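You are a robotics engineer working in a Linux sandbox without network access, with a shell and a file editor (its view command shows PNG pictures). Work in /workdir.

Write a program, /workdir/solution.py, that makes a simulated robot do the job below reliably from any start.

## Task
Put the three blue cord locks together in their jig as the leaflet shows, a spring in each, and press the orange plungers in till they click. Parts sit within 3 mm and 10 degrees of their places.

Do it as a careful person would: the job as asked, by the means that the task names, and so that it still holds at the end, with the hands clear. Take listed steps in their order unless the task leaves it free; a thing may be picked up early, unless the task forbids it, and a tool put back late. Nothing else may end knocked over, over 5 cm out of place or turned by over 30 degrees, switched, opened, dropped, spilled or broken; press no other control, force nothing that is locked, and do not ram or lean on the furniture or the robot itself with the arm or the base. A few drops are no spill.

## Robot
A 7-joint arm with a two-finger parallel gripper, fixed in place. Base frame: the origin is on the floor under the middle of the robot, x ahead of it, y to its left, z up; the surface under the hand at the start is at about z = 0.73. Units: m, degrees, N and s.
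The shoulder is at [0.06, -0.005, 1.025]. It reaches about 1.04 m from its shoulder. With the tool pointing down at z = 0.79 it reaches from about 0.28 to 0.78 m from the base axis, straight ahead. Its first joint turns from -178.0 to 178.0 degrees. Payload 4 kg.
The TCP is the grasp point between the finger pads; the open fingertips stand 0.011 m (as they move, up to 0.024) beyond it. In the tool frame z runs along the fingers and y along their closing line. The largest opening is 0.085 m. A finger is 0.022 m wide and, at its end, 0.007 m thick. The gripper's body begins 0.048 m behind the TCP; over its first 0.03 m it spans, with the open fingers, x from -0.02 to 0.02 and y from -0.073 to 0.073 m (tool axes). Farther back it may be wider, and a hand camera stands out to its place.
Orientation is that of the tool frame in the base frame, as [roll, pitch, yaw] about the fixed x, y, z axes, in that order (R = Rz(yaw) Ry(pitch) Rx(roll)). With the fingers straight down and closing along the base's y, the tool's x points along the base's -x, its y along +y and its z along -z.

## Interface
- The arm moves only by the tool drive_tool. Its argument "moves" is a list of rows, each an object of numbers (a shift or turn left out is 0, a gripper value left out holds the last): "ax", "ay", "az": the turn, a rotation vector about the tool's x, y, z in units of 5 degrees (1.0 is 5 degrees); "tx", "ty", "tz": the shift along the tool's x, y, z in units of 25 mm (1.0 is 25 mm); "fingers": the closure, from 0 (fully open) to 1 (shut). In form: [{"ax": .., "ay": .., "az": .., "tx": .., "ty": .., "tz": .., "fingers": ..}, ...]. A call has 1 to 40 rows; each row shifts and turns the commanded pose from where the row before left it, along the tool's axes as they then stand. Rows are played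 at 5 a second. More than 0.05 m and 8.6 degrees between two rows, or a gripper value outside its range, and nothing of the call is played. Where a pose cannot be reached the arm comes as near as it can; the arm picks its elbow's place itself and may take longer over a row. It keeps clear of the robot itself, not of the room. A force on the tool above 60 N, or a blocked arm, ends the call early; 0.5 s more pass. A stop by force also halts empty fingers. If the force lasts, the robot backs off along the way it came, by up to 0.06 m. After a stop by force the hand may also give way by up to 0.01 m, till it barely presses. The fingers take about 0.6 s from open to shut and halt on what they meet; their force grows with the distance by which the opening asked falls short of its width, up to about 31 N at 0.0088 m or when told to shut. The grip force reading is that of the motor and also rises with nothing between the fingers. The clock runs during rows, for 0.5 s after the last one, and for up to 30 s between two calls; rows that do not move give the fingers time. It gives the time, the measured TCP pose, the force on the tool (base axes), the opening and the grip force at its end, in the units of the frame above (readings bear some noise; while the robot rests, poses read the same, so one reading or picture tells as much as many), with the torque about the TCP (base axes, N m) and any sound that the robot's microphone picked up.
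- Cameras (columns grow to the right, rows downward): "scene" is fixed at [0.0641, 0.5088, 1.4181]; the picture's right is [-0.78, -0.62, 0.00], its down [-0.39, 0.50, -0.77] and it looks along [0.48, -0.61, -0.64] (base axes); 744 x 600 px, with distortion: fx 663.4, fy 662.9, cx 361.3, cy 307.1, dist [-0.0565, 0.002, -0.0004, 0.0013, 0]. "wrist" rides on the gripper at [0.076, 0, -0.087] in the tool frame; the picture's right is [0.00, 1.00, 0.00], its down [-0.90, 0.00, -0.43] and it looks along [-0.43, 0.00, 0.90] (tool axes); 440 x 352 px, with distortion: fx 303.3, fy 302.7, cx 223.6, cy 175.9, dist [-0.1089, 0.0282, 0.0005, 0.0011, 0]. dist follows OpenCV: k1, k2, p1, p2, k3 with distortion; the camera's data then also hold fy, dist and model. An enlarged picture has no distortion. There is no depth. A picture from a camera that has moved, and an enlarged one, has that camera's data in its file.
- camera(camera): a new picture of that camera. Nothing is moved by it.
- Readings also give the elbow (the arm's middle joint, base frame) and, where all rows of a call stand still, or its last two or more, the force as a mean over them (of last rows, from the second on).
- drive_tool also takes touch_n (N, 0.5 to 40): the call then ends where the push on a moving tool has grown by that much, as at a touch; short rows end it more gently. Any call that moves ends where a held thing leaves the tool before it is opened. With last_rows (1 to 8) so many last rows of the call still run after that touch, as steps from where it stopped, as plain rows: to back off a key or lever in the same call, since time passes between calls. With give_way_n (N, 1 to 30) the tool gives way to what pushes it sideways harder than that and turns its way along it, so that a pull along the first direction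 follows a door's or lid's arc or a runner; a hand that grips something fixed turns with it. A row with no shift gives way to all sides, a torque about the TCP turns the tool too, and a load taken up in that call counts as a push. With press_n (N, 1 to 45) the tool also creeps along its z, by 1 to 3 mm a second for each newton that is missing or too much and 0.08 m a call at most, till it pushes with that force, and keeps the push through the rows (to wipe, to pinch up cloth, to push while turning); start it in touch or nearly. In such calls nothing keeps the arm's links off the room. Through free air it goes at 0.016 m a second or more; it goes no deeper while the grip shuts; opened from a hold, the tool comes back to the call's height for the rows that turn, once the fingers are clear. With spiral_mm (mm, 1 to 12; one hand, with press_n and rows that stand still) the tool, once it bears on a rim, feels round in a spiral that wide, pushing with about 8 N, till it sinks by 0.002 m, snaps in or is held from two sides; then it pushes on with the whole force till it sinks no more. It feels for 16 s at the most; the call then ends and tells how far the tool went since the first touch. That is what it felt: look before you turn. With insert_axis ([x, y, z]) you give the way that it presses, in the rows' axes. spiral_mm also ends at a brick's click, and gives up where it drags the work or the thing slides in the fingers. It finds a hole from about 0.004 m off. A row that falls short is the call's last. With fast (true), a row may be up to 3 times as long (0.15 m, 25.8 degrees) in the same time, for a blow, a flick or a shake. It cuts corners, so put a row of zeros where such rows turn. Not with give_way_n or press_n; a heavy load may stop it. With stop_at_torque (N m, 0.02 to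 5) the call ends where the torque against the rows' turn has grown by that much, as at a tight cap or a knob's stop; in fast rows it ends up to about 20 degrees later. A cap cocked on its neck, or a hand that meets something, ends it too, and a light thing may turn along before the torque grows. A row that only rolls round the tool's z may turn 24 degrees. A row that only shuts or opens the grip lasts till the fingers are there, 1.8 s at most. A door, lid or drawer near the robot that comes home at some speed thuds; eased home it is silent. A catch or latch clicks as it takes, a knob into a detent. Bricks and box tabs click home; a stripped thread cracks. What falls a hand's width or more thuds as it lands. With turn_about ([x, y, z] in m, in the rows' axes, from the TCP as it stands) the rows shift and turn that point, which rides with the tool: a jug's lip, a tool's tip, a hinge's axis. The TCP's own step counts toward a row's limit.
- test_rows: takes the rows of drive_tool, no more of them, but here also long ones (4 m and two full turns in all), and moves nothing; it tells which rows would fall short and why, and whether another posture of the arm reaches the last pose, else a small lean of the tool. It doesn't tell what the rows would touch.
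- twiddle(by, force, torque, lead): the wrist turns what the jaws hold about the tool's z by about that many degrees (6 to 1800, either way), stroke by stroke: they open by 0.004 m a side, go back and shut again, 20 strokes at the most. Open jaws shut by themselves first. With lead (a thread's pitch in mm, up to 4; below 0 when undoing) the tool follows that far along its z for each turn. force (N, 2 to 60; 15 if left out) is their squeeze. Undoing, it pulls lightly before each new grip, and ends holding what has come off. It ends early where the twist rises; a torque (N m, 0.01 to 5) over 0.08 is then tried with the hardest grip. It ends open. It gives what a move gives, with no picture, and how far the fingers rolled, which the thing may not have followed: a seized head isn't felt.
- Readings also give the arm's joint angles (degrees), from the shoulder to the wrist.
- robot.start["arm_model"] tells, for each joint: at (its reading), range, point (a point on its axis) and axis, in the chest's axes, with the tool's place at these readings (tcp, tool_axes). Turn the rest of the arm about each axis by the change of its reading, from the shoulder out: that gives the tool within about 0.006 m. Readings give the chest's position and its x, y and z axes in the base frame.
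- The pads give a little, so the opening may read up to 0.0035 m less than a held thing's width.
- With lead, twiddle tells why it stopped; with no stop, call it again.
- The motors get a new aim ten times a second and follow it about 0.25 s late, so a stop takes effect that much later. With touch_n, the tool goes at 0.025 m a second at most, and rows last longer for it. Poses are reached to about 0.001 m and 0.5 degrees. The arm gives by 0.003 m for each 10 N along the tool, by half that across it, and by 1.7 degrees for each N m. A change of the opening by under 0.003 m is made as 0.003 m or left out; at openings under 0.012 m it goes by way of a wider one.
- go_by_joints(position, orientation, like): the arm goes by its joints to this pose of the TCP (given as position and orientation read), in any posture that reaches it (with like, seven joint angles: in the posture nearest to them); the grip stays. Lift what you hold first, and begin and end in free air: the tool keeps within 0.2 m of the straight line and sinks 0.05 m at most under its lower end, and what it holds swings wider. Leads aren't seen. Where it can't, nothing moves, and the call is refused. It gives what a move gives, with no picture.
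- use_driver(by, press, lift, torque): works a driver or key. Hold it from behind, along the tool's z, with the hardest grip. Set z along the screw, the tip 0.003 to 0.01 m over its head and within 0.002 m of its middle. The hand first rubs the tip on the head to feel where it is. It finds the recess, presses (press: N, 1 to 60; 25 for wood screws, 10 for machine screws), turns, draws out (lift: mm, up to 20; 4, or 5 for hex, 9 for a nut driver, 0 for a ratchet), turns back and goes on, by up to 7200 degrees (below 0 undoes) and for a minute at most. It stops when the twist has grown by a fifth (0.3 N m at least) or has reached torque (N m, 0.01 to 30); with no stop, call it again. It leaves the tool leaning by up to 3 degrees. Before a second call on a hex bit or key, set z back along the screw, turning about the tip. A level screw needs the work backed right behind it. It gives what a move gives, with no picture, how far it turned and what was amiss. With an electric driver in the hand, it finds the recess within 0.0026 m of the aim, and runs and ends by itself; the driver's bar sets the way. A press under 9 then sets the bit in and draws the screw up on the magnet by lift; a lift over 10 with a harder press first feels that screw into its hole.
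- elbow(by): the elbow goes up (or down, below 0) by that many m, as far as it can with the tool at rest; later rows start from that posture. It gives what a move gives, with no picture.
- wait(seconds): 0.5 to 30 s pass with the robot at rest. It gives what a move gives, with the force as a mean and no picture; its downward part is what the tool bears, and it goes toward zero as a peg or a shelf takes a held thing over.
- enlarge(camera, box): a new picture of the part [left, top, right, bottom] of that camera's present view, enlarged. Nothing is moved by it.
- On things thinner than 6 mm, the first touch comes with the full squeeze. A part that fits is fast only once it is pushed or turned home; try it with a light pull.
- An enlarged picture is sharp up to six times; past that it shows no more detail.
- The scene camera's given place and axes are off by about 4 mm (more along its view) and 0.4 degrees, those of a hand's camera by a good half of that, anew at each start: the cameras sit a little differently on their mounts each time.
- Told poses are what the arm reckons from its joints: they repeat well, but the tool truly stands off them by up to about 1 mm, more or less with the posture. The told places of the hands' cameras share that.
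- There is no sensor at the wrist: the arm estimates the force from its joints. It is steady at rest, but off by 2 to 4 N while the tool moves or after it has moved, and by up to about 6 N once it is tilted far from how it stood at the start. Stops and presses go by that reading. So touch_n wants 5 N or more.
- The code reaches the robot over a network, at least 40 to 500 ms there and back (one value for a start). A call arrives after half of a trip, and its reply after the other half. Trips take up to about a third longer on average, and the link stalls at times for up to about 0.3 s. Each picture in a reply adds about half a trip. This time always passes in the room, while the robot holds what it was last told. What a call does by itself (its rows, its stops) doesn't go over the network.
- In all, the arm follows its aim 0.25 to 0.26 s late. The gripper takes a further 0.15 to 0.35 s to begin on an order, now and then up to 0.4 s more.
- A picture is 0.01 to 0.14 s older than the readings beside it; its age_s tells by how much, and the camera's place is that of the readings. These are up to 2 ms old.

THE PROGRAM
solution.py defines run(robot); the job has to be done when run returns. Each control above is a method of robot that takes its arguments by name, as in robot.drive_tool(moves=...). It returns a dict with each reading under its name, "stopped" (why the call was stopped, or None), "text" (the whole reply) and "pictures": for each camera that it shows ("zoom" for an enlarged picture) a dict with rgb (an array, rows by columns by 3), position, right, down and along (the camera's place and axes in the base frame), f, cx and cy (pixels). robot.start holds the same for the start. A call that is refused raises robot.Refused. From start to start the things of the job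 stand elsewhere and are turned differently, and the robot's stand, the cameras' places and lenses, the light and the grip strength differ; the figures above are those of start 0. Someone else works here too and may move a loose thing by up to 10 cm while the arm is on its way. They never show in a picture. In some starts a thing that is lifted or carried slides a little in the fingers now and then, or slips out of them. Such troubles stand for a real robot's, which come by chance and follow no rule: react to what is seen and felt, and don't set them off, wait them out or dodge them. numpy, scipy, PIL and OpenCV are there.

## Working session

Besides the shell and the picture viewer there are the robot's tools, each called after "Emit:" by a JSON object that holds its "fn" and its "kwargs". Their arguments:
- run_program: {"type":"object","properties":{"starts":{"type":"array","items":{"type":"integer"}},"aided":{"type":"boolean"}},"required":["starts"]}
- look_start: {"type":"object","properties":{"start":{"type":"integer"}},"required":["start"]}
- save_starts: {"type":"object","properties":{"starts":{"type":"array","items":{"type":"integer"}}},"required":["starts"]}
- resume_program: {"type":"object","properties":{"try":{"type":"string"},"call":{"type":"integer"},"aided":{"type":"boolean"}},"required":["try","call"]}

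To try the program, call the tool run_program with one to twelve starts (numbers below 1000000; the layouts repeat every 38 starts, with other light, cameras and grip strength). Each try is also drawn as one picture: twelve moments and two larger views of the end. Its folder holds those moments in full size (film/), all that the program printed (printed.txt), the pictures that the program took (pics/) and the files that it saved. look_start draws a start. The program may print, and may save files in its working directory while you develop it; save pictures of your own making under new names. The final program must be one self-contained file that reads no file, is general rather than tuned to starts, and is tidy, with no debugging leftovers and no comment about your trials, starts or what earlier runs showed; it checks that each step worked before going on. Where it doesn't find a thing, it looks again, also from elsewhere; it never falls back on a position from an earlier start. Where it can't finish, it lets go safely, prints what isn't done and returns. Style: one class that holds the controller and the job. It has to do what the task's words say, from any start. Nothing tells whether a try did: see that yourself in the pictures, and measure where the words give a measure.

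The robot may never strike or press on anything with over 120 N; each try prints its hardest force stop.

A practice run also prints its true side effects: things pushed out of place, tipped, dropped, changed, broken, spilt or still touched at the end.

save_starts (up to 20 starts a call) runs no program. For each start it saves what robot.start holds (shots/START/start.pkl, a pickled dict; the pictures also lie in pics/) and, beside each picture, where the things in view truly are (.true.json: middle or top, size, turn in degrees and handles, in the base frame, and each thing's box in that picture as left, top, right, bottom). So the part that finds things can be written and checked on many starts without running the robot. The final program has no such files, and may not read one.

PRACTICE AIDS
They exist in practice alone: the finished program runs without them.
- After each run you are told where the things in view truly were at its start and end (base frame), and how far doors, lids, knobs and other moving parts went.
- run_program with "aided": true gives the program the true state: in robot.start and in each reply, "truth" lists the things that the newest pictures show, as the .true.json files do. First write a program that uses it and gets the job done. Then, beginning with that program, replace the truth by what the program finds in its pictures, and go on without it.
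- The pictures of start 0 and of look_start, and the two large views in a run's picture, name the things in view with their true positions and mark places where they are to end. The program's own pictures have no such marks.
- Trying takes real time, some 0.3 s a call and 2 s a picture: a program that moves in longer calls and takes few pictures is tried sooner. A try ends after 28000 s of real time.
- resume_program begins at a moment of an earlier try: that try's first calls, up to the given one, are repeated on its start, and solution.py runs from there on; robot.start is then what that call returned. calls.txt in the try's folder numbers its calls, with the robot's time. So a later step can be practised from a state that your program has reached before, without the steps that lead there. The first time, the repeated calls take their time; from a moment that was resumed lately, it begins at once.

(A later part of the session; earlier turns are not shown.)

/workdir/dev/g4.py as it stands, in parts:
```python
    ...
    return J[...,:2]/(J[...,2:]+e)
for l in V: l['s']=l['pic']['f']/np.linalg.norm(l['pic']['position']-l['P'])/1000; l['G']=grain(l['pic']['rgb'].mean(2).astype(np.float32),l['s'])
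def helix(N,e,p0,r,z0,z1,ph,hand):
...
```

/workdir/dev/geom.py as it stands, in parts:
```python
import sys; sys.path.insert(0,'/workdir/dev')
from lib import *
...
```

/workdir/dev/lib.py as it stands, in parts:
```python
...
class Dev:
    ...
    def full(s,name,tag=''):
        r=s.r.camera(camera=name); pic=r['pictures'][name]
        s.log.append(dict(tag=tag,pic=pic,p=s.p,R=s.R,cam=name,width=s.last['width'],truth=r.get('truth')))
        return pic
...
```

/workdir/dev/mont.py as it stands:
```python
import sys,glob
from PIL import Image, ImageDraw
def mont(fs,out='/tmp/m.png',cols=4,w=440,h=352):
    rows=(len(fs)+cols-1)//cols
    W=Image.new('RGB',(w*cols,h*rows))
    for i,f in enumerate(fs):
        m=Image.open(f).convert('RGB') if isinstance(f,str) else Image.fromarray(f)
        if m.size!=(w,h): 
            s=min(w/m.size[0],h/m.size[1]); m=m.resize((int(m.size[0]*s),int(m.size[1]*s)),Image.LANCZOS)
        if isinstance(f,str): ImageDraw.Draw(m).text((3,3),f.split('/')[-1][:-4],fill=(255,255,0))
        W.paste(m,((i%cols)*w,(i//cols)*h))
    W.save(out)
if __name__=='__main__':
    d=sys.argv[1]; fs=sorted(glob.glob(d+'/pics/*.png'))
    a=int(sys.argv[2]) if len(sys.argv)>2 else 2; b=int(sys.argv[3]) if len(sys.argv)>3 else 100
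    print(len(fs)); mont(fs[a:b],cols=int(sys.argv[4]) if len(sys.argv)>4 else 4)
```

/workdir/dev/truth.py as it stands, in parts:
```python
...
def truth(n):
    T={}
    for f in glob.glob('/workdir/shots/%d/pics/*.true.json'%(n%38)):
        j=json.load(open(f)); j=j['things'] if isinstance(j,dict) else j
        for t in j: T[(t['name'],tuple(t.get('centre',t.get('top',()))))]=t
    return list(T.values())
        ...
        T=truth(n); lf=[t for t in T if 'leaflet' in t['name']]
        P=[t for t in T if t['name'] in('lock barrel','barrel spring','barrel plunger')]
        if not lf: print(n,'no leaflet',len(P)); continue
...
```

```bash
mkdir -p /workdir/src; cd /workdir; cat > src/a_base.py <<'E'
"""Puts three barrel cord locks together in their jig: barrels, then springs, then plungers.

Lengths are in mm and angles in degrees, in the robot's base frame. A pose is a 4 x 4 matrix.
A part's own frame has its origin under the middle of its foot, z along its axis and x along
the wide side of its oval section.
"""
from itertools import product
from types import SimpleNamespace as Record

import cv2
import numpy as np
from scipy.optimize import least_squares
from scipy.spatial.transform import Rotation

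X, Y, Z = np.eye(3)

# The work.
TABLE = 730.0
PLATE = TABLE + 8.0
SOCKET_PITCH = 53.7
SOCKET_DEPTH = 12.0
HEIGHT = {"barrel": 36.0, "spring": 16.0, "plunger": 32.0}
SEAT = {"barrel": PLATE, "spring": PLATE + 3.0, "plunger": PLATE + 19.5}
RIM = PLATE + HEIGHT["barrel"]
LEAFLET_WIDTH, LEAFLET_HEIGHT, LEAFLET_SLOPE = 420.0, 265.0, np.tan(np.radians(60))

# The robot.
SHOULDER = np.array([60.0, -5.0, 1025.0])
UPPER_ARM, FOREARM, WRIST_TO_TCP = 420.8, 314.3, 309.5
FINGERTIP = 24.0
FULL_OPENING = 85.0

# The height map.
MAP_CORNER, MAP_CELL, MAP_SHAPE = np.array([100.0, -700.0]), 1.0, (1400, 1100)


# ---------------------------------------------------------------------------------------------
# Geometry
# ---------------------------------------------------------------------------------------------

def wrap(angle, period=360.0):
    return (angle + period / 2) % period - period / 2


def heading(vector):
    return np.degrees(np.arctan2(vector[1], vector[0]))


def unit(vector):
    return vector / max(np.linalg.norm(vector), 1e-9)


def turn(vector):
    """Rotation matrix of a rotation vector."""
    return cv2.Rodrigues(np.radians(np.asarray(vector, float)))[0]


def pose_of(position=(0, 0, 0), axes=np.eye(3)):
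    pose = np.eye(4)
    pose[:3, :3], pose[:3, 3] = axes, position
    return pose


def shifted(pose, shift):
    return pose_of(pose[:3, 3] + shift, pose[:3, :3])


def carried(pose, points):
    return np.asarray(points, float) @ pose[:3, :3].T + pose[:3, 3]


def tool_axes(yaw, tilt=0.0):
    """Yaw is the heading of the camera's side; a positive tilt swings the fingertips that way."""
    return turn(yaw * Z) @ np.diag([1.0, -1.0, -1.0]) @ turn(tilt * Y)


def yaw_and_tilt(pose):
    return heading(pose[:3, 1]) + 90, np.degrees(np.arctan2(pose[2, 0], -pose[2, 2]))


def oval(a, b, z, power=2.8):
    angle = np.arange(64) * np.pi / 32
    c, s = np.cos(angle), np.sin(angle)
    radius = (np.abs(c / a) ** power + np.abs(s / b) ** power) ** (-1 / power)
    return np.c_[radius * c, radius * s, np.full(64, float(z))]


def loft(*sections):
    return np.vstack([oval(*section) for section in sections])


def box(x, y, z, step=1e3):
    """Points on the faces of a box, at most `step` apart."""
    ticks = [np.linspace(*span, int(np.ceil(abs(span[1] - span[0]) / step)) + 1) for span in (x, y, z)]
    grid = np.array(list(product(*ticks)))
    return grid[((grid == grid.min(0)) | (grid == grid.max(0))).any(1)]


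def coil(phase):
    """Centre line of a spring's wire: six turns, the outer two closed."""
    turns = np.linspace(0, 6, 145)
    angle = np.radians(360 * turns + phase)
    return np.c_[5.35 * np.cos(angle), 5.35 * np.sin(angle), np.interp(turns, [0, 1, 5, 6], [0.5, 1.6, 14.4, 15.5])]


# Each thing as a list of convex solids.
SOLIDS = {
    "barrel": [loft((12.2, 8.8, 0), (12.7, 9.3, 0.5), (12.7, 9.3, 35.5), (12.2, 8.8, 36))],
    "spring": [loft((6, 6, 0, 2), (6, 6, 16, 2))],
    "plunger": [loft((8.3, 5, 0), (9.8, 6.5, 1.8), (9.8, 6.5, 22)),
                loft((12.7, 9.3, 21.4), (12.7, 9.3, 28.9), (11.7, 8.3, 30.7), (5, 3.5, 32))],
    "socket": [loft((17.15, 13.7, 0), (17.15, 13.7, SOCKET_DEPTH))],
}
POINTS = {kind: np.vstack(solids) for kind, solids in SOLIDS.items()}

# The ways in which a part can rest: the turn from upright, and after what yaw it looks the same.
RESTS = {
    "barrel": [(0 * X, 180), (90 * X, 180), (90 * Y, 180)],
    "spring": [(0 * X, 1), (90 * X, 180)],
    "plunger": [(0 * X, 180), (180 * X, 180), (82 * X, 360), (82 * Y, 360)],
}


def middle(kind, pose):
    return carried(pose, HEIGHT[kind] / 2 * Z)


def resting(kind, axes, xy, ground):
    """Pose of a part so turned, with its middle over `xy` and its lowest point on the ground."""
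    foot = np.asarray(xy)[:2] - axes[:2, 2] * HEIGHT[kind] / 2
    return pose_of([*foot, ground - (POINTS[kind] @ axes[2]).min()], axes)


def end_for_end(kind, pose):
    return pose @ pose_of(HEIGHT[kind] * Z, turn(180 * X))

E
cat > src/b_vision.py <<'E'

# ---------------------------------------------------------------------------------------------
# Pictures
# ---------------------------------------------------------------------------------------------

def view_of(picture):
    """An undistorted picture as a view: its pixels, its camera's pose and its lens matrix."""
    u, _, vt = np.linalg.svd(np.array([picture["right"], picture["down"], picture["along"]]).T)
    lens = np.array([[picture["f"], 0, picture["cx"]], [0, picture["f"], picture["cy"]], [0, 0, 1.0]])
    camera = pose_of(1000 * np.asarray(picture["position"]), u @ vt)
    return Record(rgb=np.asarray(picture["rgb"], np.float32), camera=camera, lens=lens)


def project(view, points):
    rays = (points - view.camera[:3, 3]) @ view.camera[:3, :3] @ view.lens.T
    return rays[..., :2] / np.maximum(rays[..., 2:], 1.0)


def on_level(view, pixel, z):
    """Where the ray through a pixel meets a level plane."""
    ray = view.camera[:3, :3] @ np.linalg.solve(view.lens, [*pixel, 1.0])
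    return view.camera[:3, 3] + ray * (z - view.camera[2, 3]) / ray[2]


def scale_at(view, point):
    """Pixels per mm."""
    return view.lens[0, 0] / ((point - view.camera[:3, 3]) @ view.camera[:3, 2])


def in_picture(view, pixels, border=0):
    return ((pixels >= border) & (pixels < np.array(view.rgb.shape[1::-1]) - border)).all(-1)


def rescaled(view, point, scale):
    """The view resampled to so many pixels per mm at a point."""
    factor = scale / scale_at(view, point)
    rgb = cv2.resize(view.rgb, None, fx=factor, fy=factor,
                     interpolation=cv2.INTER_AREA if factor < 1 else cv2.INTER_CUBIC)
    resize = np.array([[factor, 0, (factor - 1) / 2], [0, factor, (factor - 1) / 2], [0, 0, 1]])
    return Record(rgb=rgb, camera=view.camera, lens=resize @ view.lens)


def from_above(view, image, z):
    """An image of the view laid on the level z of the map; NaN where it doesn't reach."""
    plane = np.c_[MAP_CELL * X, MAP_CELL * Y, np.array([*MAP_CORNER, z]) - view.camera[:3, 3]]
    return cv2.warpPerspective(image.astype(np.float32), view.lens @ view.camera[:3, :3].T @ plane, MAP_SHAPE[::-1],
                               flags=cv2.INTER_LINEAR | cv2.WARP_INVERSE_MAP, borderValue=np.nan)


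def sample(image, pixels):
    pixels = np.asarray(pixels, np.float32).reshape(len(pixels), -1, 2)
    return cv2.remap(image, pixels, None, cv2.INTER_LINEAR, borderValue=np.nan)


def blur(image, sigma):
    return cv2.GaussianBlur(image, (0, 0), sigma)


def grown(mask, radius):
    disc = cv2.getStructuringElement(cv2.MORPH_ELLIPSE, (2 * int(radius) + 1,) * 2)
    return cv2.dilate(mask.astype(np.uint8), disc) > 0


def filled(shape, outlines):
    """Mask of the convex hulls of some sets of pixels."""
    mask = np.zeros(shape[:2], np.uint8)
    for pixels in outlines:
        cv2.fillConvexPoly(mask, cv2.convexHull(np.round(8 * pixels).astype(np.int32)), 1, shift=3)
    return mask > 0


def silhouette(view, solids):
    return filled(view.rgb.shape, [project(view, points) for points in solids])


def placed(kind, pose):
    return [carried(pose, points) for points in SOLIDS[kind]]


def peaks(score, radius, least):
    """Local maxima as (value, column, row), the highest first."""
    highest = cv2.dilate(score, np.ones((2 * radius + 1,) * 2, np.uint8))
    rows, columns = np.nonzero((score >= highest) & (score > least))
    return sorted(zip(score[rows, columns], columns, rows), reverse=True)


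def tints(view):
    """Log ratios of red and of green to blue, with the light's own cast taken off."""
    logs = np.log(blur(view.rgb, 0.8) + 10)
    ratios = logs[..., :2] - logs[..., 2:]
    plain = (np.abs(ratios) < 0.4).all(-1) & (view.rgb.max(-1) < 250)
    return np.moveaxis(ratios - (np.median(ratios[plain], axis=0) if plain.any() else 0), -1, 0)


def colour_mask(view, kind):
    red, green = tints(view)
    if kind == "barrel":
        return (red < -0.3) & (green < -0.15)
    strong = red > np.interp(view.rgb[..., 0], [215, 250], [0.9, 0.45])
    return strong & (green > 0.2 * red) & (green < 0.75 * red)


def contrast(view, kind):
    """An image that is high on that kind of thing and low around it."""
    weights = {"barrel": [-0.5, -0.5, 1], "plunger": [1, 0, -1], "socket": [-0.33, -0.33, -0.33]}[kind]
    return blur(view.rgb @ np.float32(weights), 1.0)


def outline(view, kind, pose, hidden):
    """Points along a thing's visible outline (in its own frame), with their normals in the picture."""
    points, normals = [], []
    solids = [project(view, solid) for solid in placed(kind, pose)]
    for i, (solid, pixels) in enumerate(zip(SOLIDS[kind], solids)):
        a = cv2.convexHull(pixels.astype(np.float32), returnPoints=False).ravel()
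        b = np.roll(a, -1)
        edges = pixels[b] - pixels[a]
        lengths = np.linalg.norm(edges, axis=1) + 1e-9
        ends = np.cumsum(lengths)
        along = (np.arange(120) + 0.5) / 120 * ends[-1]
        k = np.searchsorted(ends, along)
        t = ((ends[k] - along) / lengths[k])[:, None]
        spots = pixels[a[k]] * t + pixels[b[k]] * (1 - t)
        normal = edges[k][:, ::-1] * [1, -1] / lengths[k, None]
        normal *= np.sign(((spots - pixels.mean(0)) * normal).sum(1))[:, None]
        covered = hidden | filled(hidden.shape, solids[:i] + solids[i + 1:])
        free = sample(covered.astype(np.float32), spots + 2 * normal)[:, 0] == 0
        points.append((solid[a[k]] * t + solid[b[k]] * (1 - t))[free])
        normals.append(normal[free])
    return np.vstack(points), np.vstack(normals)


def edge_offsets(image, pixels, normals, reach):
    """How far out along each normal the image falls most steeply, and how steeply."""
    steps = np.arange(-reach - 1.5, reach + 1.6, 0.5)
    profile = sample(image, pixels[:, None] + steps[:, None] * normals[:, None])
    fall = np.nan_to_num(profile[:, :-2] - profile[:, 2:])
    best = fall[:, 1:-1].argmax(1) + 1
    before, top, after = (fall[np.arange(len(fall)), best + i] for i in (-1, 0, 1))
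    fine = np.clip((before - after) / 2 / np.minimum(before - 2 * top + after, -1e-6), -1, 1)
    return steps[best + 1] + fine / 2, top


def fit_outline(view, kind, guess, slack, axes=np.eye(3), hidden=None, reach=3.0):
    """Refines a pose by the thing's outline.

    `slack` tells how far the guess may be off: three shifts along `axes` and three turns about them.
    The fit's score is the share of the outline that lies on an edge.
    """
    image = contrast(view, kind)
    hidden = np.zeros(image.shape, bool) if hidden is None else hidden
    pivot = carried(guess, POINTS[kind].mean(0))
    scale, slack = scale_at(view, pivot), np.array([*slack, 0.15])

    def pose_at(state):
        rotation = turn(axes @ state[3:6])
        return pose_of(pivot + axes @ state[:3] - rotation @ pivot, rotation) @ guess

    state, score = np.zeros(7), 0.0
    for width in reach * np.array([1, 1, 0.7, 0.5, 0.3, 0.2, 0.2]):
        pose = pose_at(state)
        points, normals = outline(view, kind, pose, hidden)
        if len(points) < 25:
            return Record(pose=guess, score=0.0)
        pixels = project(view, carried(pose, points))
        offsets, steepness = edge_offsets(image, pixels, normals, max(width, 0.8) * scale)
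        misses = offsets / scale - state[6]
        trust = np.clip(steepness / max(0.3 * np.percentile(steepness, 75), 1.5), 0, 1) ** 2
        slopes = [((project(view, carried(pose_at(state + 0.01 * step), points)) - pixels) * normals).sum(1)
                  for step in np.eye(7)[:6]]
        slopes = np.c_[np.array(slopes).T * 100 / scale, np.ones(len(points))]
        change = np.zeros(7)
        for _ in range(5):
            spread = max(width / 4, 0.15)
            weights = trust / (spread ** 2 + (misses - slopes @ change) ** 2) / 6
            change = np.linalg.solve(slopes.T * weights @ slopes + np.diag(slack ** -2),
                                     slopes.T * weights @ misses - state / slack ** 2)
        state = state + change
        score = float(np.mean(trust * np.exp(-((misses - slopes @ change) / 0.45) ** 2)))
    return Record(pose=pose_at(state), score=score)


def slide_template(view, image, kind, guess, draw, reach, method=cv2.TM_CCORR):
    """Slides the drawing of a part over the image; the best pose on the guess's level and its score."""
    centre = middle(kind, guess)
    scale, pixels = scale_at(view, centre), project(view, carried(guess, POINTS[kind]))
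    border = (1.0 if kind == "spring" else 3.0) * scale
    low, high = np.floor(pixels.min(0) - border).astype(int), np.ceil(pixels.max(0) + border).astype(int)
    start = np.maximum(low - int(reach * scale), 0)
    stop = np.maximum(high + int(reach * scale), 0)
    window = image[start[1]:stop[1], start[0]:stop[0]]
    if (np.array(window.shape[1::-1]) < high - low).any():
        return Record(pose=guess, score=0.0)
    template = draw(lambda points: project(view, carried(guess, points)) - low, (high - low)[::-1])
    _, score, _, corner = cv2.minMaxLoc(cv2.matchTemplate(window, template, method))
    found = on_level(view, project(view, centre) + start + corner - low, centre[2])
    return Record(pose=shifted(guess, found - centre), score=score)


def match_colour(view, kind, guesses, reach):
    """Each guess moved to where its silhouette best covers the part's colour, the best first."""
    def draw(to_pixels, shape):
        inside = filled(shape, [to_pixels(solid) for solid in SOLIDS[kind]])
        around = grown(inside, 4) & ~inside
        return (inside / inside.sum() - 0.6 * around / around.sum()).astype(np.float32)

    view = rescaled(view, middle(kind, guesses[0]), 2.0)
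    mask = colour_mask(view, kind).astype(np.uint8)
    cv2.drawContours(mask, cv2.findContours(mask, cv2.RETR_EXTERNAL, cv2.CHAIN_APPROX_SIMPLE)[0], -1, 1, -1)
    fits = [slide_template(view, mask.astype(np.float32), kind, guess, draw, reach) for guess in guesses]
    return sorted(fits, key=lambda fit: -fit.score)


COIL_SCALE = 4.0


def grain(grey):
    """Direction and clarity of the fine lines in an image, whether they are bright or dark."""
    grey = blur(grey, 0.12 * COIL_SCALE)
    gx, gy = cv2.Sobel(grey, cv2.CV_32F, 1, 0), cv2.Sobel(grey, cv2.CV_32F, 0, 1)
    tensor = blur(np.dstack([gx * gx - gy * gy, 2 * gx * gy, gx * gx + gy * gy]), 0.25 * COIL_SCALE)
    return tensor[..., :2] / (tensor[..., 2] + 0.5 * cv2.blur(tensor[..., 2], (25, 25)) + 600)[..., None]


def match_coil(view, guesses, reach, hidden=None):
    """Each guess moved to where the drawn wire of a spring best matches the picture, the best first."""
    def draw(to_pixels, shape):
        canvas = np.zeros(2 * np.array(shape), np.uint8)
        line = np.round((2 * to_pixels(wire) + 0.5) * 16).astype(np.int32)
        cv2.polylines(canvas, [line], False, 255, int(1.4 * COIL_SCALE), cv2.LINE_AA, 4)
        return grain(cv2.resize(canvas, None, fx=0.5, fy=0.5, interpolation=cv2.INTER_AREA).astype(np.float32))

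    wire = coil(0)
    view = rescaled(view, middle("spring", guesses[0]), COIL_SCALE)
    image = grain(view.rgb.mean(2))
    if hidden is not None:
        image[cv2.resize(hidden.astype(np.uint8), image.shape[1::-1]) > 0] = 0
    image += 1e-3
    fits = [slide_template(view, image, "spring", guess, draw, reach, cv2.TM_CCORR_NORMED) for guess in guesses]
    return sorted(fits, key=lambda fit: -fit.score)


def spun(pose, step):
    """A spring's pose turned round its own axis in steps."""
    return [pose @ pose_of(axes=turn(angle * Z)) for angle in range(0, 360, step)]


def find_resting(view, kind, xy, ground, reach, hidden=None):
    """The pose of a part that rests on the ground within `reach` of `xy`, however it stands or lies."""
    def poses(rest, yaws, place):
        return [resting(kind, turn(yaw * Z) @ rest, place, ground) for yaw in yaws]

    fits = []
    for tip, period in RESTS[kind]:
        guesses = poses(turn(tip), range(0, period, 15), xy)
        if kind == "spring":
            fit = match_coil(view, [pose for guess in guesses for pose in spun(guess, 90)], reach, hidden)[0]
            yaws = [-8, -4, 0, 4, 8] if tip.any() else [0]
            guesses = poses(fit.pose[:3, :3], yaws, middle(kind, fit.pose))
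            fit = match_coil(view, [pose for guess in guesses for pose in spun(guess, 30)], 3, hidden)[0]
        else:
            rough = match_colour(view, kind, guesses, reach)[0]
            fit = fit_outline(view, kind, rough.pose, [3, 3, 0.3, 0.3, 0.3, 15], hidden=hidden)
            fit.score = (fit.score + rough.score) / 2
        fits.append(fit)
    best = max(fits, key=lambda fit: fit.score + 0.04 * (fit is fits[0]))
    if kind == "barrel" and not mouth_first(view, best.pose):
        best.pose = end_for_end(kind, best.pose)
    return best


def mouth_first(view, pose):
    """Whether the z of a barrel's pose points to its mouth, and not to its closed end."""
    blue = contrast(view, "barrel")

    def level(points):
        return np.median(np.nan_to_num(sample(blue, project(view, carried(pose, points)))))

    if pose[2, 2] > 0.7:
        return level(oval(5, 3, 36)) < 0.75 * level(oval(11.5, 8.2, 36))
    side = 9.3 * Y * np.sign((view.camera[:3, 3] - pose[:3, 3]) @ pose[:3, 1])
    disc = oval(2.5, 2.5, 0)[:, [0, 2, 1]] + side
    return level(disc + 26 * Z) < level(disc + 10 * Z)

E
cat > dev/build.sh <<'E'
#!/bin/sh
cd /workdir; cat src/*.py > job.py
E
chmod +x dev/build.sh; dev/build.sh
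cat > dev/viz.py <<'E'
import sys; sys.path.insert(0,'/workdir'); sys.path.insert(0,'/workdir/dev')
import pickle, time, glob, numpy as np, cv2
from job import *
from mont import mont
np.set_printoptions(precision=2,suppress=True,linewidth=160)
def overlay(view,kind,pose,text='',im=None,col=(0,255,0)):
    im=np.clip(view.rgb,0,255).astype(np.uint8).copy() if im is None else im
    if pose is not None:
        if kind=='spring': cv2.polylines(im,[(project(view,carried(pose,coil(0)))*16).astype(np.int32)],False,(255,0,0),1,cv2.LINE_AA,4)
        else:
            for s in placed(kind,pose): cv2.polylines(im,[cv2.convexHull((project(view,s)*16).astype(np.int32))],True,col,1,cv2.LINE_AA,4)
    if text: cv2.putText(im,text,(4,22),0,.7,(255,255,0),2)
    return im
KIND={'lock barrel':'barrel','barrel spring':'spring','barrel plunger':'plunger'}
E
cat > dev/t2.py <<'E'
from viz import *
ims=[]
for n in (6,10,11,29,32,33):
    L=pickle.load(open(f'runs/009_start{n}/log.pkl','rb')); T=L[-1]['truth']
    for l in L:
        if l['tag'][:3] not in('far','nea'): continue
        kind=KIND[l['tag'].split(' ',1)[1]]
        if kind not in sys.argv[1:]: continue
        t=[t for t in T if np.allclose(t['centre'],l['P'])][0]
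        v=view_of(l['pic']); t0=time.time()
        f=find_resting(v,kind,l['P']*1000+[4,-5,0],t['foot_top_z'][0]*1000,15); 
        e=middle(kind,f.pose)-l['P']*1000
        s=f"{n} {l['tag'][:4]} {f.score:.2f} up{f.pose[2,2]:.1f}"
        if f.score<.7 or f.pose[2,2]<.9 or np.abs(e).max()>5 or (kind!='spring' and abs(wrap(heading(f.pose[:3,0])-t['yaw'],180))>3):
            print(kind,s,e,'dyaw %.1f'%wrap(heading(f.pose[:3,0])-t['yaw'],180),t['tilt'],'%.2fs'%(time.time()-t0)); ims.append(overlay(v,kind,f.pose,s))
        else: print('%.2f'%f.score,end=' ')
if ims: mont(ims[:24],cols=6,w=293,h=234)
E
python3 dev/t2.py barrel plunger
```

```text
0.97 0.90 0.83 0.96 0.95 0.92 0.97 0.96 0.94 0.96 0.92 0.93 0.96 0.96 0.94 0.92 0.93 0.88 0.94 0.93 0.96 0.96 0.92 0.96 0.93 0.94 0.95 0.96 0.96 0.96 0.96 0.96 0.95 0.87 0.96 0.97 0.93 0.94 0.94 0.94 0.87 0.90 0.93 plunger 32 far  0.46 up1.0 [-1.07  0.04  0.05] dyaw -0.0 0 0.14s
0.73 0.80 0.86 0.94 0.94 0.91 0.90 plunger 32 near 0.66 up1.0 [-1.38 -0.66  0.15] dyaw 0.0 0 0.13s
plunger 32 near 0.33 up1.0 [-0.48  3.67  0.01] dyaw 76.7 0 0.13s
0.90 0.94 0.96 0.95 0.96 0.94 0.95 0.94 0.96 0.96 0.94 
```

View /tmp/m.png

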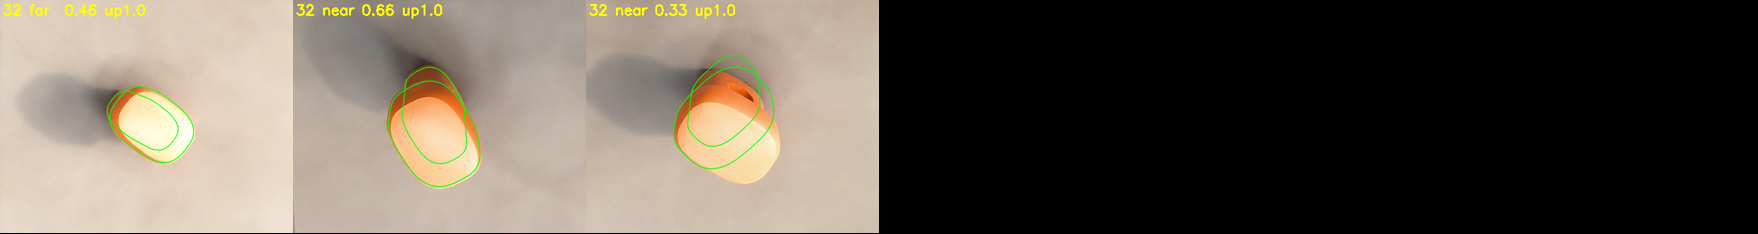

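```bash
cd /workdir; cat > dev/t3.py <<'E'
from viz import *
ims=[]
L=pickle.load(open(f'runs/009_start32/log.pkl','rb'))
for l in L:
    if 'plunger' in l['tag']:
        v=view_of(l['pic']); r,g=tints(v); u=project(v,l['P']*1000+[0,0,16]).astype(int)
        print(v.rgb[u[1],u[0]],r[u[1],u[0]],g[u[1],u[0]],v.rgb[20,20]); ims.append(np.hstack([l['pic']['rgb'],np.dstack([colour_mask(v,'plunger')*np.uint8(255)]*3)]))
mont(ims,cols=3,w=586,h=234,out='/tmp/m2.png')
E
python3 dev/t3.py
```

```text
[255. 251. 212.] 0.023329973 0.07352185 [221. 206. 190.]
[231. 141.  87.] 0.7788892 0.37474632 [50. 48. 49.]
[255. 194. 131.] 0.47133017 0.29514122 [120.  91.  87.]
[252. 223. 187.] 0.14561272 0.100197315 [155. 146. 137.]
[251. 225. 185.] 0.12231588 0.09897184 [187. 171. 154.]
```

View /tmp/m2.png

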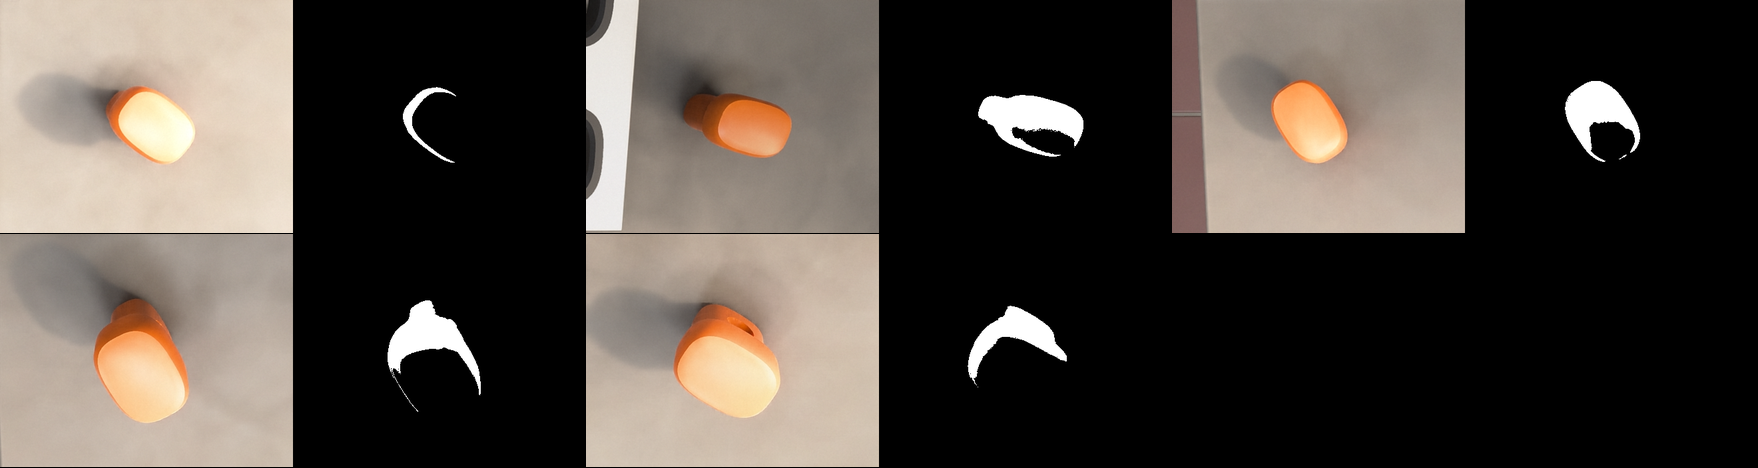

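```bash
cd /workdir; python3 - <<'E'
import re
s=open('src/b_vision.py').read()
a=s.index('def match_colour'); b=s.index('COIL_SCALE = 4.0')
s=s[:a]+'''def match_shape(view, kind, guesses, reach):
    """Each guess moved to where its silhouette best fits the edges and the colour, the best first."""
    def draw(to_pixels, shape):
        inside = filled(shape, [to_pixels(solid) for solid in SOLIDS[kind]]).astype(np.float32)
        rim = gradient(blur(inside, 0.8))
        return np.dstack([0.7 * rim / np.linalg.norm(rim, axis=2).sum(), 0.3 * inside / inside.sum()])

    view = rescaled(view, middle(kind, guesses[0]), 2.0)
    edges = gradient(contrast(view, kind))
    edges /= np.linalg.norm(edges, axis=2, keepdims=True) + 15
    image = np.dstack([edges, colour_mask(view, kind).astype(np.float32)])
    return sorted((slide_template(view, image, kind, guess, draw, reach) for guess in guesses),
                  key=lambda fit: -fit.score)


'''+s[b:]
s=s.replace('match_colour','match_shape')
s=s.replace('''def grown(''','''def gradient(image):
    return np.dstack([cv2.Sobel(image, cv2.CV_32F, 1, 0), cv2.Sobel(image, cv2.CV_32F, 0, 1)])


def grown(''')
s=s.replace('''    grey = blur(grey, 0.12 * COIL_SCALE)
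    gx, gy = cv2.Sobel(grey, cv2.CV_32F, 1, 0), cv2.Sobel(grey, cv2.CV_32F, 0, 1)
''','''    gx, gy = cv2.split(gradient(blur(grey, 0.12 * COIL_SCALE)))
''')
s=s.replace('"plunger": [1, 0, -1]','"plunger": [1, 0, -0.75]')
a=s.index('def colour_mask'); b=s.index('def contrast')
s=s[:a]+'''def colour_mask(view, kind):
    """Pixels of the colour of a barrel or of a plunger, whose top sunlight can bleach to cream."""
    if kind == "socket":
        return view.rgb.mean(2) < np.percentile(view.rgb, 25)
    red, green = tints(view)
    if kind == "barrel":
        return (red < -0.3) & (green < -0.15)
    orange = (red > 0.85) & (green > 0.2 * red) & (green < 0.75 * red)
    return orange | (view.rgb[..., 0] > 243) & (view.rgb[..., 2] < 205) & (red > 0.1)


'''+s[b:]
open('src/b_vision.py','w').write(s)
E
dev/build.sh; python3 dev/t2.py barrel plunger; echo; python3 dev/t2.py spring
```

```text
0.95 0.89 0.79 0.94 0.92 0.87 0.93 0.96 0.92 0.95 0.92 0.93 0.95 0.94 0.90 0.92 0.94 0.89 0.93 0.92 0.95 0.95 0.90 0.94 0.91 0.93 0.92 0.94 0.96 0.94 0.95 0.92 0.92 0.83 0.93 0.96 0.94 0.94 0.94 0.94 0.81 0.84 0.87 plunger 32 far  0.69 up1.0 [-1.06  0.01  0.04] dyaw 0.1 0 0.30s
0.76 0.94 0.86 0.91 0.91 0.88 0.86 0.91 0.91 0.87 0.90 0.93 0.95 0.95 0.94 0.92 0.93 0.96 0.96 0.92 
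0.86 0.71 0.86 0.87 spring 10 far  0.79 up0.0 [-0.06  0.   -2.  ] dyaw -2.0 90 0.37s
0.80 0.80 0.84 spring 10 near 0.75 up0.0 [-0.05  0.68 -2.  ] dyaw 1.0 90 0.32s
0.86 0.81 0.79 0.75 0.87 0.78 0.86 0.77 0.85 0.86 0.85 0.84 spring 29 near 0.69 up1.0 [ 0.48 -0.43  0.  ] dyaw 74.0 0 0.35s
spring 32 far  0.71 up0.0 [-1.61  1.09 -2.  ] dyaw 2.0 90 0.39s
0.85 0.81 0.84 spring 32 near 0.75 up0.0 [-1.55 -1.07 -2.  ] dyaw -6.0 90 0.33s
spring 33 far  0.60 up0.0 [ 0.07  1.08 -2.  ] dyaw -2.0 90 0.41s
0.90 0.83 0.87 spring 33 near 0.61 up0.0 [-2.03  1.25 -2.  ] dyaw 2.0 90 0.33s
```

View /tmp/m.png

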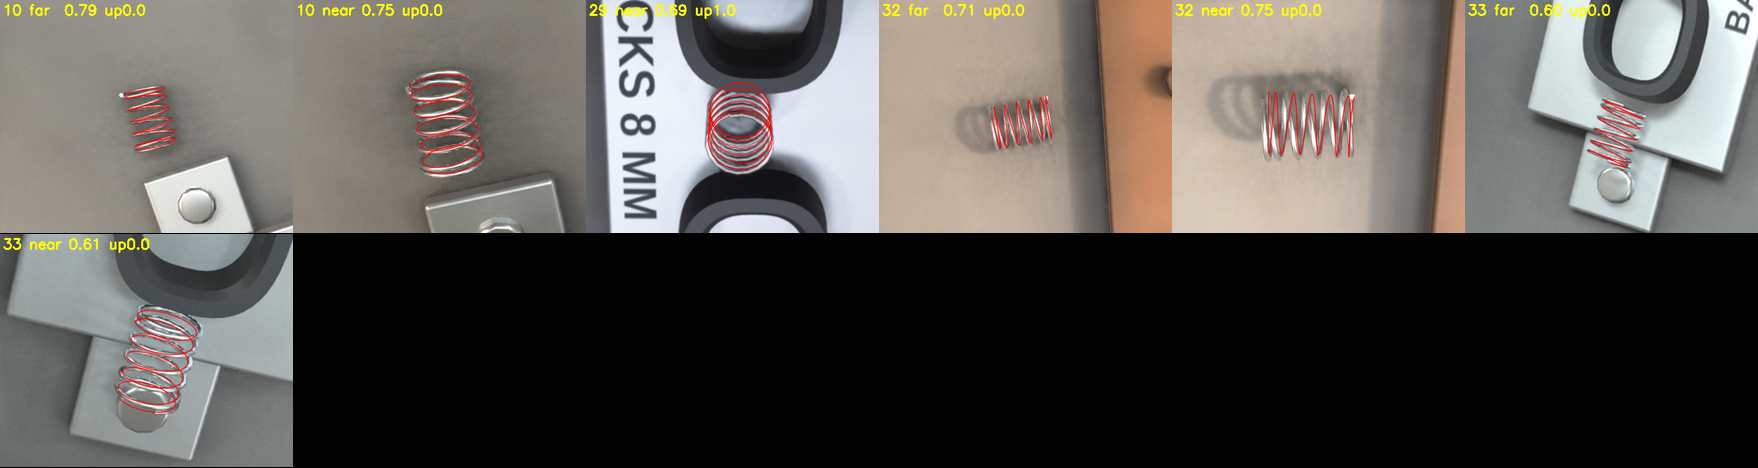

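```bash
cd /workdir; cat > src/c_survey.py <<'E'

# ---------------------------------------------------------------------------------------------
# The table as a whole
# ---------------------------------------------------------------------------------------------

def cells(points):
    """Map coordinates (column, row) of points."""
    return (np.asarray(points)[..., :2] - MAP_CORNER) / MAP_CELL


def socket_pose(jig, index):
    return jig @ pose_of((index - 1) * SOCKET_PITCH * X)


def jig_solids(jig):
    plate, tabs = box((-82, 82), (-27, 27), (-8, 0)), box((-105, 105), (-12, 12), (-8, -1))
    return [carried(jig, plate), carried(jig, tabs)] + [placed("socket", socket_pose(jig, i))[0] for i in range(3)]


def jig_candidates(views):
    """Poses at which three dark rings stand in a row, the likeliest first."""
    radius = np.hypot(*np.mgrid[-22:23, -22:23])
    ring = blur(((radius > 10.5) & (radius < 16.5)).astype(np.float32), 1.5)
    score = np.zeros(MAP_SHAPE, np.float32)
    for view in views:
        dark = from_above(view, -np.log(view.rgb.mean(2) + 20), PLATE + 8)
        match = cv2.matchTemplate(np.pad(np.nan_to_num(dark, nan=-5.0), 22), ring - ring.mean(), cv2.TM_CCORR)
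        spread = cv2.blur(np.nan_to_num(dark, nan=-5.0) ** 2, (45, 45)) - cv2.blur(np.nan_to_num(dark, nan=-5.0), (45, 45)) ** 2
        match /= ring.size * ring.std() * np.sqrt(np.maximum(spread, 0) + 0.01)
        score = np.maximum(score, np.where(grown(np.isnan(dark), 18), 0, match))
    near = cv2.dilate(score, np.ones((7, 7), np.uint8))
    found = []
    for value, column, row in peaks(score, 12, 0.25)[:60]:
        yaws = np.radians(np.arange(0, 180, 2))
        arms = SOCKET_PITCH * np.c_[np.cos(yaws), np.sin(yaws)]
        ends = [np.nan_to_num(sample(image, [column, row] + side * arms)[:, 0])
                for image in (near, score) for side in (-1, 1)]
        worth = np.minimum(np.minimum(ends[0], ends[1]), value) + 0.1 * (ends[2] + ends[3])
        place = [*(MAP_CORNER + MAP_CELL * np.array([column, row])), PLATE]
        found.append((worth.max(), pose_of(place, turn(np.degrees(yaws[worth.argmax()]) * Z))))
    return [pose for worth, pose in sorted(found, key=lambda entry: -entry[0]) if worth > 0.25]


def find_leaflet(views, jig):
    """Corners of the leaflet, from the long dark-to-bright edge that its foot makes behind the jig."""
    total, count = np.zeros(MAP_SHAPE, np.float32), np.full(MAP_SHAPE, 1e-3, np.float32)
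    back = jig[:3, 1] * np.sign(jig[:3, 1] @ (jig[:3, 3] - SHOULDER))
    for view in views:
        slope = gradient(blur(from_above(view, np.log(view.rgb.mean(2) + 20), TABLE), 1.5)) @ np.float32(back[:2])
        total += np.nan_to_num(np.clip(slope / 0.3, -1, 1))
        count += np.isfinite(slope)
    rise = cv2.dilate(total / count, np.ones((3, 3), np.uint8))
    across, along = np.meshgrid(np.arange(60.0, 300), np.arange(-500.0, 500), indexing="ij")
    best = (-np.inf,)
    for yaw in np.arange(-30, 30.1, 0.5):
        frame = pose_of([*jig[:2, 3], TABLE], turn((heading(back) + yaw) * Z))
        strip = np.nan_to_num(sample(rise, cells(carried(frame, np.dstack([across, along, 0 * along])))))
        _, value, _, (column, row) = cv2.minMaxLoc(cv2.blur(strip - 0.3, (int(LEAFLET_WIDTH), 1)))
        if value > best[0]:
            best = (value, frame @ pose_of([across[row, column], along[row, column], 0]))
    if best[0] < 0.1:
        return None
    return best[1]


def leaflet_solid(foot, spare):
    half, depth = LEAFLET_WIDTH / 2 + spare, LEAFLET_HEIGHT / LEAFLET_SLOPE
    profile = [(-4, 0), (depth - 4, LEAFLET_HEIGHT), (depth + 40, 0)]
    return carried(foot, [(x, y, z) for x, z in profile for y in (-half, half)])


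def spots(view, hidden):
    """What may be a part in a wide view, as (kind, point, strength)."""
    found, coloured = [], np.zeros(hidden.shape, bool)
    for kind in ("barrel", "plunger"):
        mask = colour_mask(view, kind) & ~hidden
        _, labels, boxes, centres = cv2.connectedComponentsWithStats(mask.astype(np.uint8))
        for label in range(1, len(boxes)):
            point = on_level(view, centres[label], TABLE + (18 if kind == "barrel" else 26))
            area = boxes[label, 4] / scale_at(view, point) ** 2
            if 40 < area < 2500:
                found.append((kind, point, min(area / 400, 1.0)))
                coloured |= labels == label
    scale = scale_at(view, on_level(view, np.array(hidden.shape[::-1]) / 2, TABLE))
    grey = blur(np.log(view.rgb.mean(2) + 30), 0.5 * scale)
    glint = np.sqrt(np.abs(cv2.cornerMinEigenVal(grey, int(12 * scale) | 1))) * scale
    red, green = tints(view)
    glint[grown(hidden | coloured | (np.abs(red) > 0.4) | (np.abs(green) > 0.3), 7 * scale)] = 0
    for value, column, row in peaks(blur(glint, scale), int(8 * scale), 0.006):
        if in_picture(view, np.array([column, row]), 8 * scale):
            found.append(("spring", on_level(view, (column, row), TABLE + 8), min(value / 0.03, 1.0)))
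    return found


def clutter_mask(view):
    """Pixels of things that are neither parts nor the grey table."""
    red, green = tints(view)
    return (red > 0.36) | (green > 0.5) | (green - red > 0.3)

E
dev/build.sh; cat > dev/t4.py <<'E'
from viz import *
ims=[]
for n in (6,10,11,29,32,33):
    L=pickle.load(open(f'runs/009_start{n}/log.pkl','rb')); T=L[-1]['truth']
    V=[view_of(l['pic']) for l in L if l['tag']=='tile']
    t0=time.time(); J=jig_candidates(V); t1=time.time(); lf=find_leaflet(V,J[0]); t2=time.time()
    tl=[t for t in T if 'leaflet' in t['name']]
    print(n,[(j[:2,3].round().tolist(),round(heading(j[:3,0]))) for j in J[:2]],len(J),'leaf',carried(lf,[96,0,0]),round(heading(lf[:3,0]),1),[(t['centre'],t['yaw']) for t in tl],'%.1f %.1f'%(t1-t0,t2-t1))
    out=[]
    M=np.zeros(MAP_SHAPE+(3,),np.float32);C=np.zeros(MAP_SHAPE)+1e-3;K=np.zeros(MAP_SHAPE)
    for v in V:
        hid=silhouette(v,[leaflet_solid(lf,10)]); hj=grown(silhouette(v,jig_solids(J[0])),3)
        a=from_above(v,v.rgb,745); ok=np.isfinite(a[...,0]); M[ok]+=a[ok]; C+=ok
        K+=np.nan_to_num(from_above(v,clutter_mask(v)&~hid,745))
        for k,p,s in spots(v,hid):
            if k=='spring' and hj[tuple(project(v,p).round().astype(int)[::-1])]: continue
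            out.append((k,p,s))
    M=(M/C[...,None]).astype(np.uint8); M[K/C>.55]=(255,0,255)
    for k,p,s in out: cv2.circle(M,tuple(cells(p).astype(int)),int(8+20*s),{'barrel':(0,255,255),'plunger':(255,255,0),'spring':(0,255,0)}[k],2)
    for t in T:
        if t['name']=='barrel spring': cv2.drawMarker(M,tuple(cells(np.array(t['centre'])*1000).astype(int)),(255,0,0),cv2.MARKER_CROSS,30,2)
    cv2.polylines(M,[cv2.convexHull(cells(leaflet_solid(lf,0)).astype(np.int32))],True,(255,0,0),2)
    ims.append(M[100:1300,100:900])
mont(ims,cols=3,w=500,h=750)
L=pickle.load(open('runs/007_start0/log.pkl','rb'))
print([round(find_resting(view_of(l['pic']),'spring',l['P']*1000,738,40).score,2) for l in L[:24]])
E
python3 dev/t4.py
```

```text
6 [([756.0, 31.0], 90), ([364.0, 66.0], 104)] 19 leaf [988.34 108.03 730.  ] 0.5 [] 0.9 1.3
10 [([658.0, -20.0], 90), ([810.0, 78.0], 90)] 14 leaf [930.  49. 730.] 0.0 [] 0.8 1.3
11 [([609.0, 81.0], 90), ([350.0, 120.0], 92)] 25 leaf [881.54 141.62 730.  ] -0.5 [] 0.7 1.4
29 [([609.0, 28.0], 90), ([353.0, 120.0], 92)] 13 leaf [841.82 110.44 730.  ] 4.0 [([0.843, 0.114, 0.863], -86.0)] 0.8 1.3
32 [([755.0, -19.0], 90), ([608.0, -120.0], 78)] 11 leaf [1018.96    6.16  730.  ] 3.5 [] 0.9 1.3
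33 [([707.0, 81.0], 90), ([365.0, 64.0], 104)] 25 leaf [955.04 156.   730.  ] -3.5 [] 0.8 1.3
[0.4, 0.47, 0.4, 0.4, 0.44, 0.35, 0.46, 0.49, 0.45, 0.38, 0.4, 0.4, 0.48, 0.44, 0.41, 0.38, 0.51, 0.5, 0.47, 0.46, 0.4, 0.42, 0.38, 0.42]
```

View /tmp/m.png

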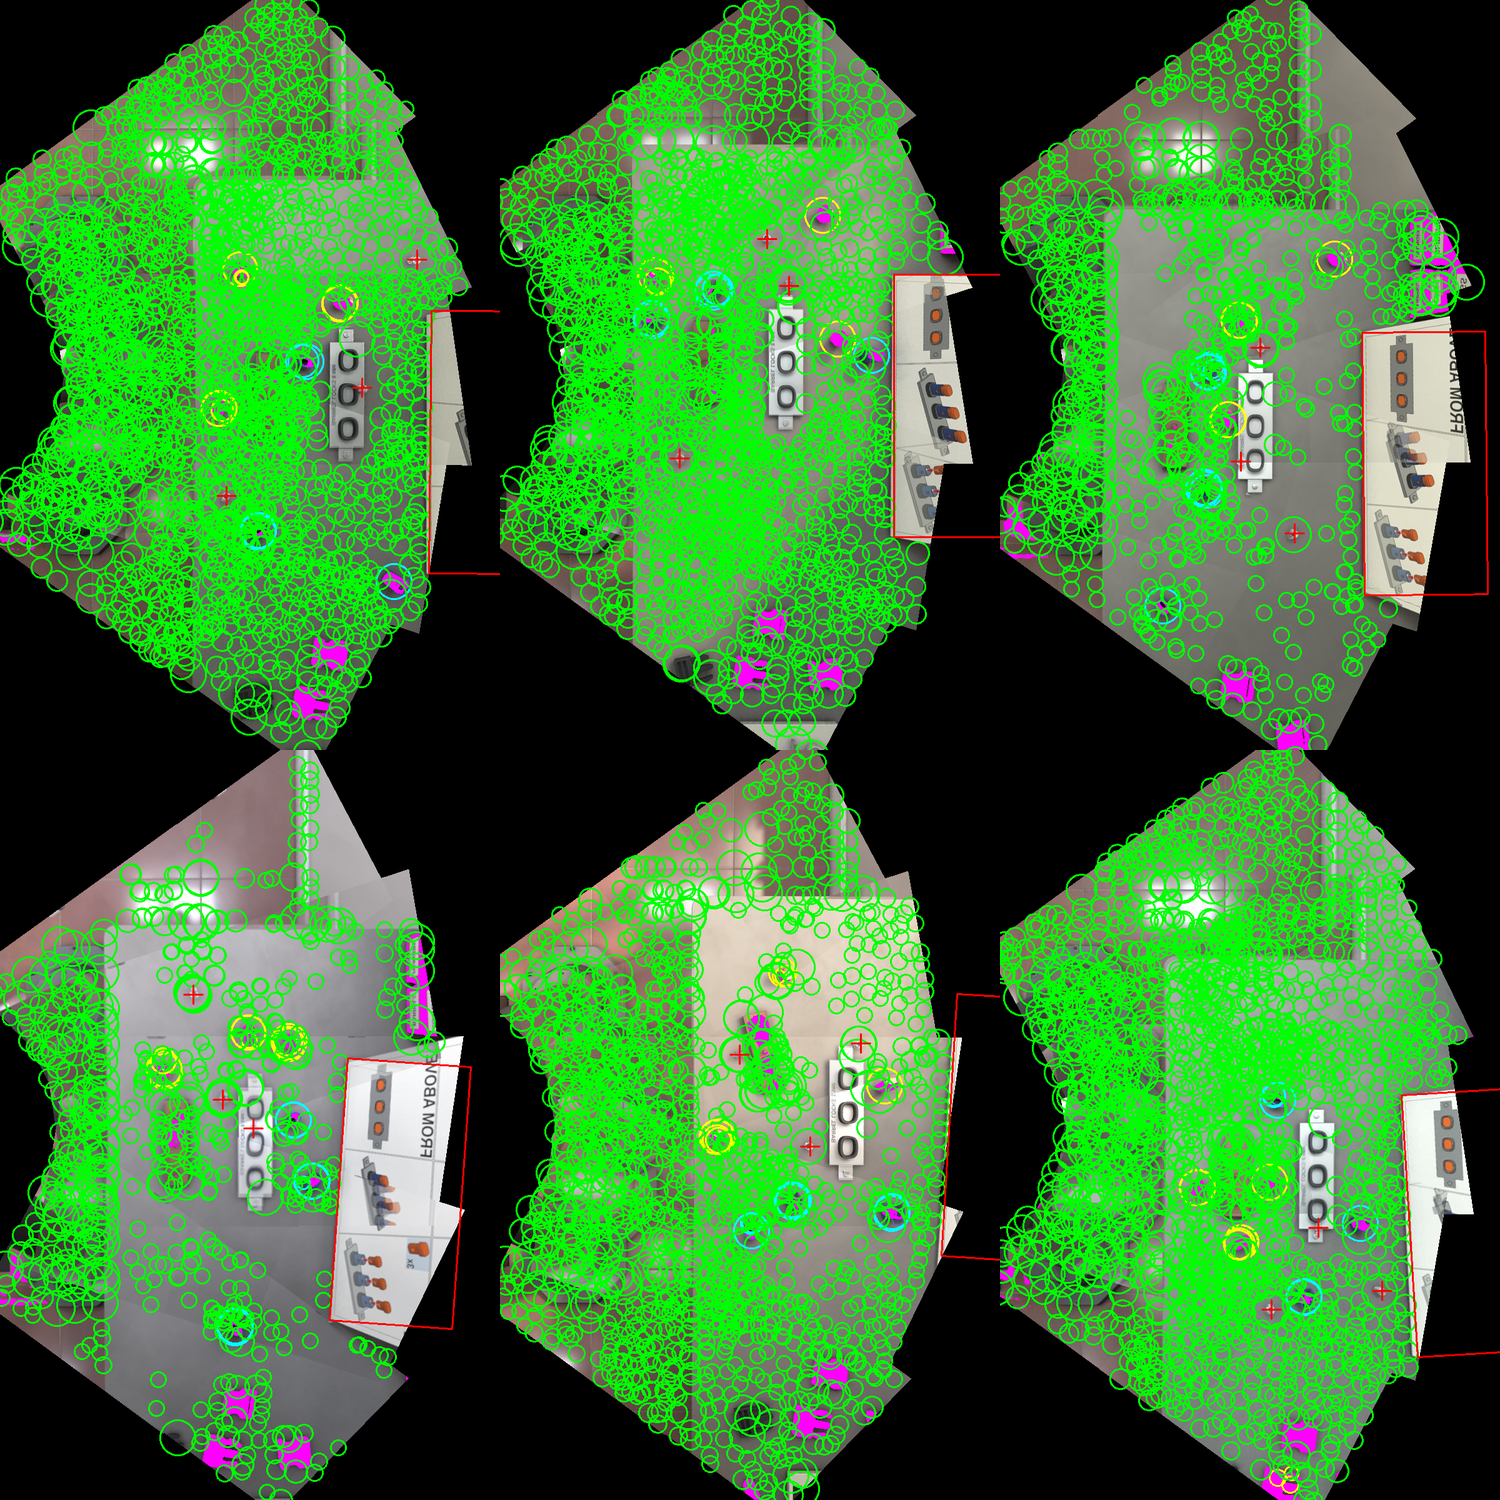

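```bash
cd /workdir; cat > dev/t5.py <<'E'
from viz import *
import warnings; warnings.simplefilter('ignore')
ims=[];im2=[]
for n in (6,10,11,29,32,33):
    L=pickle.load(open(f'runs/009_start{n}/log.pkl','rb')); T=L[-1]['truth']
    V=[view_of(l['pic']) for l in L if l['tag']=='tile']
    J=jig_candidates(V); lf=find_leaflet(V,J[0])
    G=[];R=[]
    for v in V:
        hid=silhouette(v,[leaflet_solid(lf,10)]); hj=silhouette(v,jig_solids(J[0]))
        col=colour_mask(v,'barrel')|colour_mask(v,'plunger'); col=cv2.morphologyEx(col.astype(np.uint8),cv2.MORPH_OPEN,np.ones((2,2)))>0
        g=from_above(v,np.log(v.rgb.mean(2)+30),738); bad=np.nan_to_num(from_above(v,grown(hid|col,5)|grown(hj,2),738),nan=1)>0
        d=gradient(blur(g,.7)); d[bad]=0; d=np.nan_to_num(d); 
        t=blur(np.dstack([d[...,0]**2,d[...,1]**2,d[...,0]*d[...,1]]),4)
        e=np.sqrt(np.maximum((t[...,0]+t[...,1])/2-np.hypot((t[...,0]-t[...,1])/2,t[...,2]),0)); e[bad]=np.nan
        G.append(e); r,gr=tints(v); r=r.copy(); r[hid|col]=np.nan; R.append(from_above(v,r,742))
    Gm=np.nan_to_num(np.exp(np.nanmean(np.log(np.array(G)+.01),0))); Rm=np.nan_to_num(np.nanmean(R,0))
    S=[np.array(t['centre'][:2])*1000 for t in T if t['name']=='barrel spring']
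    print(n,' '.join(('*' if min(np.linalg.norm(MAP_CORNER+[c,r]-s) for s in S)<8 else '')+'%.2f'%v for v,c,r in peaks(Gm,10,.05)[:16]))
    ims.append(np.dstack([np.clip(Gm*600,0,255).astype(np.uint8)[100:1300,100:900]]*3)); im2.append(np.ascontiguousarray(cv2.applyColorMap(np.clip(Rm*400+40,0,255).astype(np.uint8),cv2.COLORMAP_JET)[100:1300,100:900,::-1]))
mont(ims+im2,cols=6,w=300,h=450)
E
python3 dev/t5.py
```

```text
6 0.85 0.80 0.79 0.78 0.77 *0.69 0.64 0.58 0.56 0.54 0.53 *0.49 0.46 0.46 0.45 0.44
10 0.92 0.84 0.84 0.83 0.82 0.78 *0.65 0.63 *0.62 0.60 0.57 0.56 0.54 0.50 0.50 0.48
11 *0.84 0.83 0.80 0.77 0.69 *0.68 0.64 0.64 0.61 0.57 0.57 0.53 0.52 0.51 0.51 0.50
29 0.84 0.84 0.80 0.61 0.59 *0.57 0.55 0.53 0.52 0.49 0.48 0.47 *0.46 0.46 0.45 0.45
32 1.07 1.02 0.95 0.94 0.87 0.79 0.76 0.64 0.63 *0.60 0.59 0.57 0.57 0.55 0.50 *0.49
33 *0.76 0.70 0.69 0.57 0.51 0.50 0.49 0.47 0.40 *0.38 0.37 0.35 0.33 0.33 0.28 0.28
```

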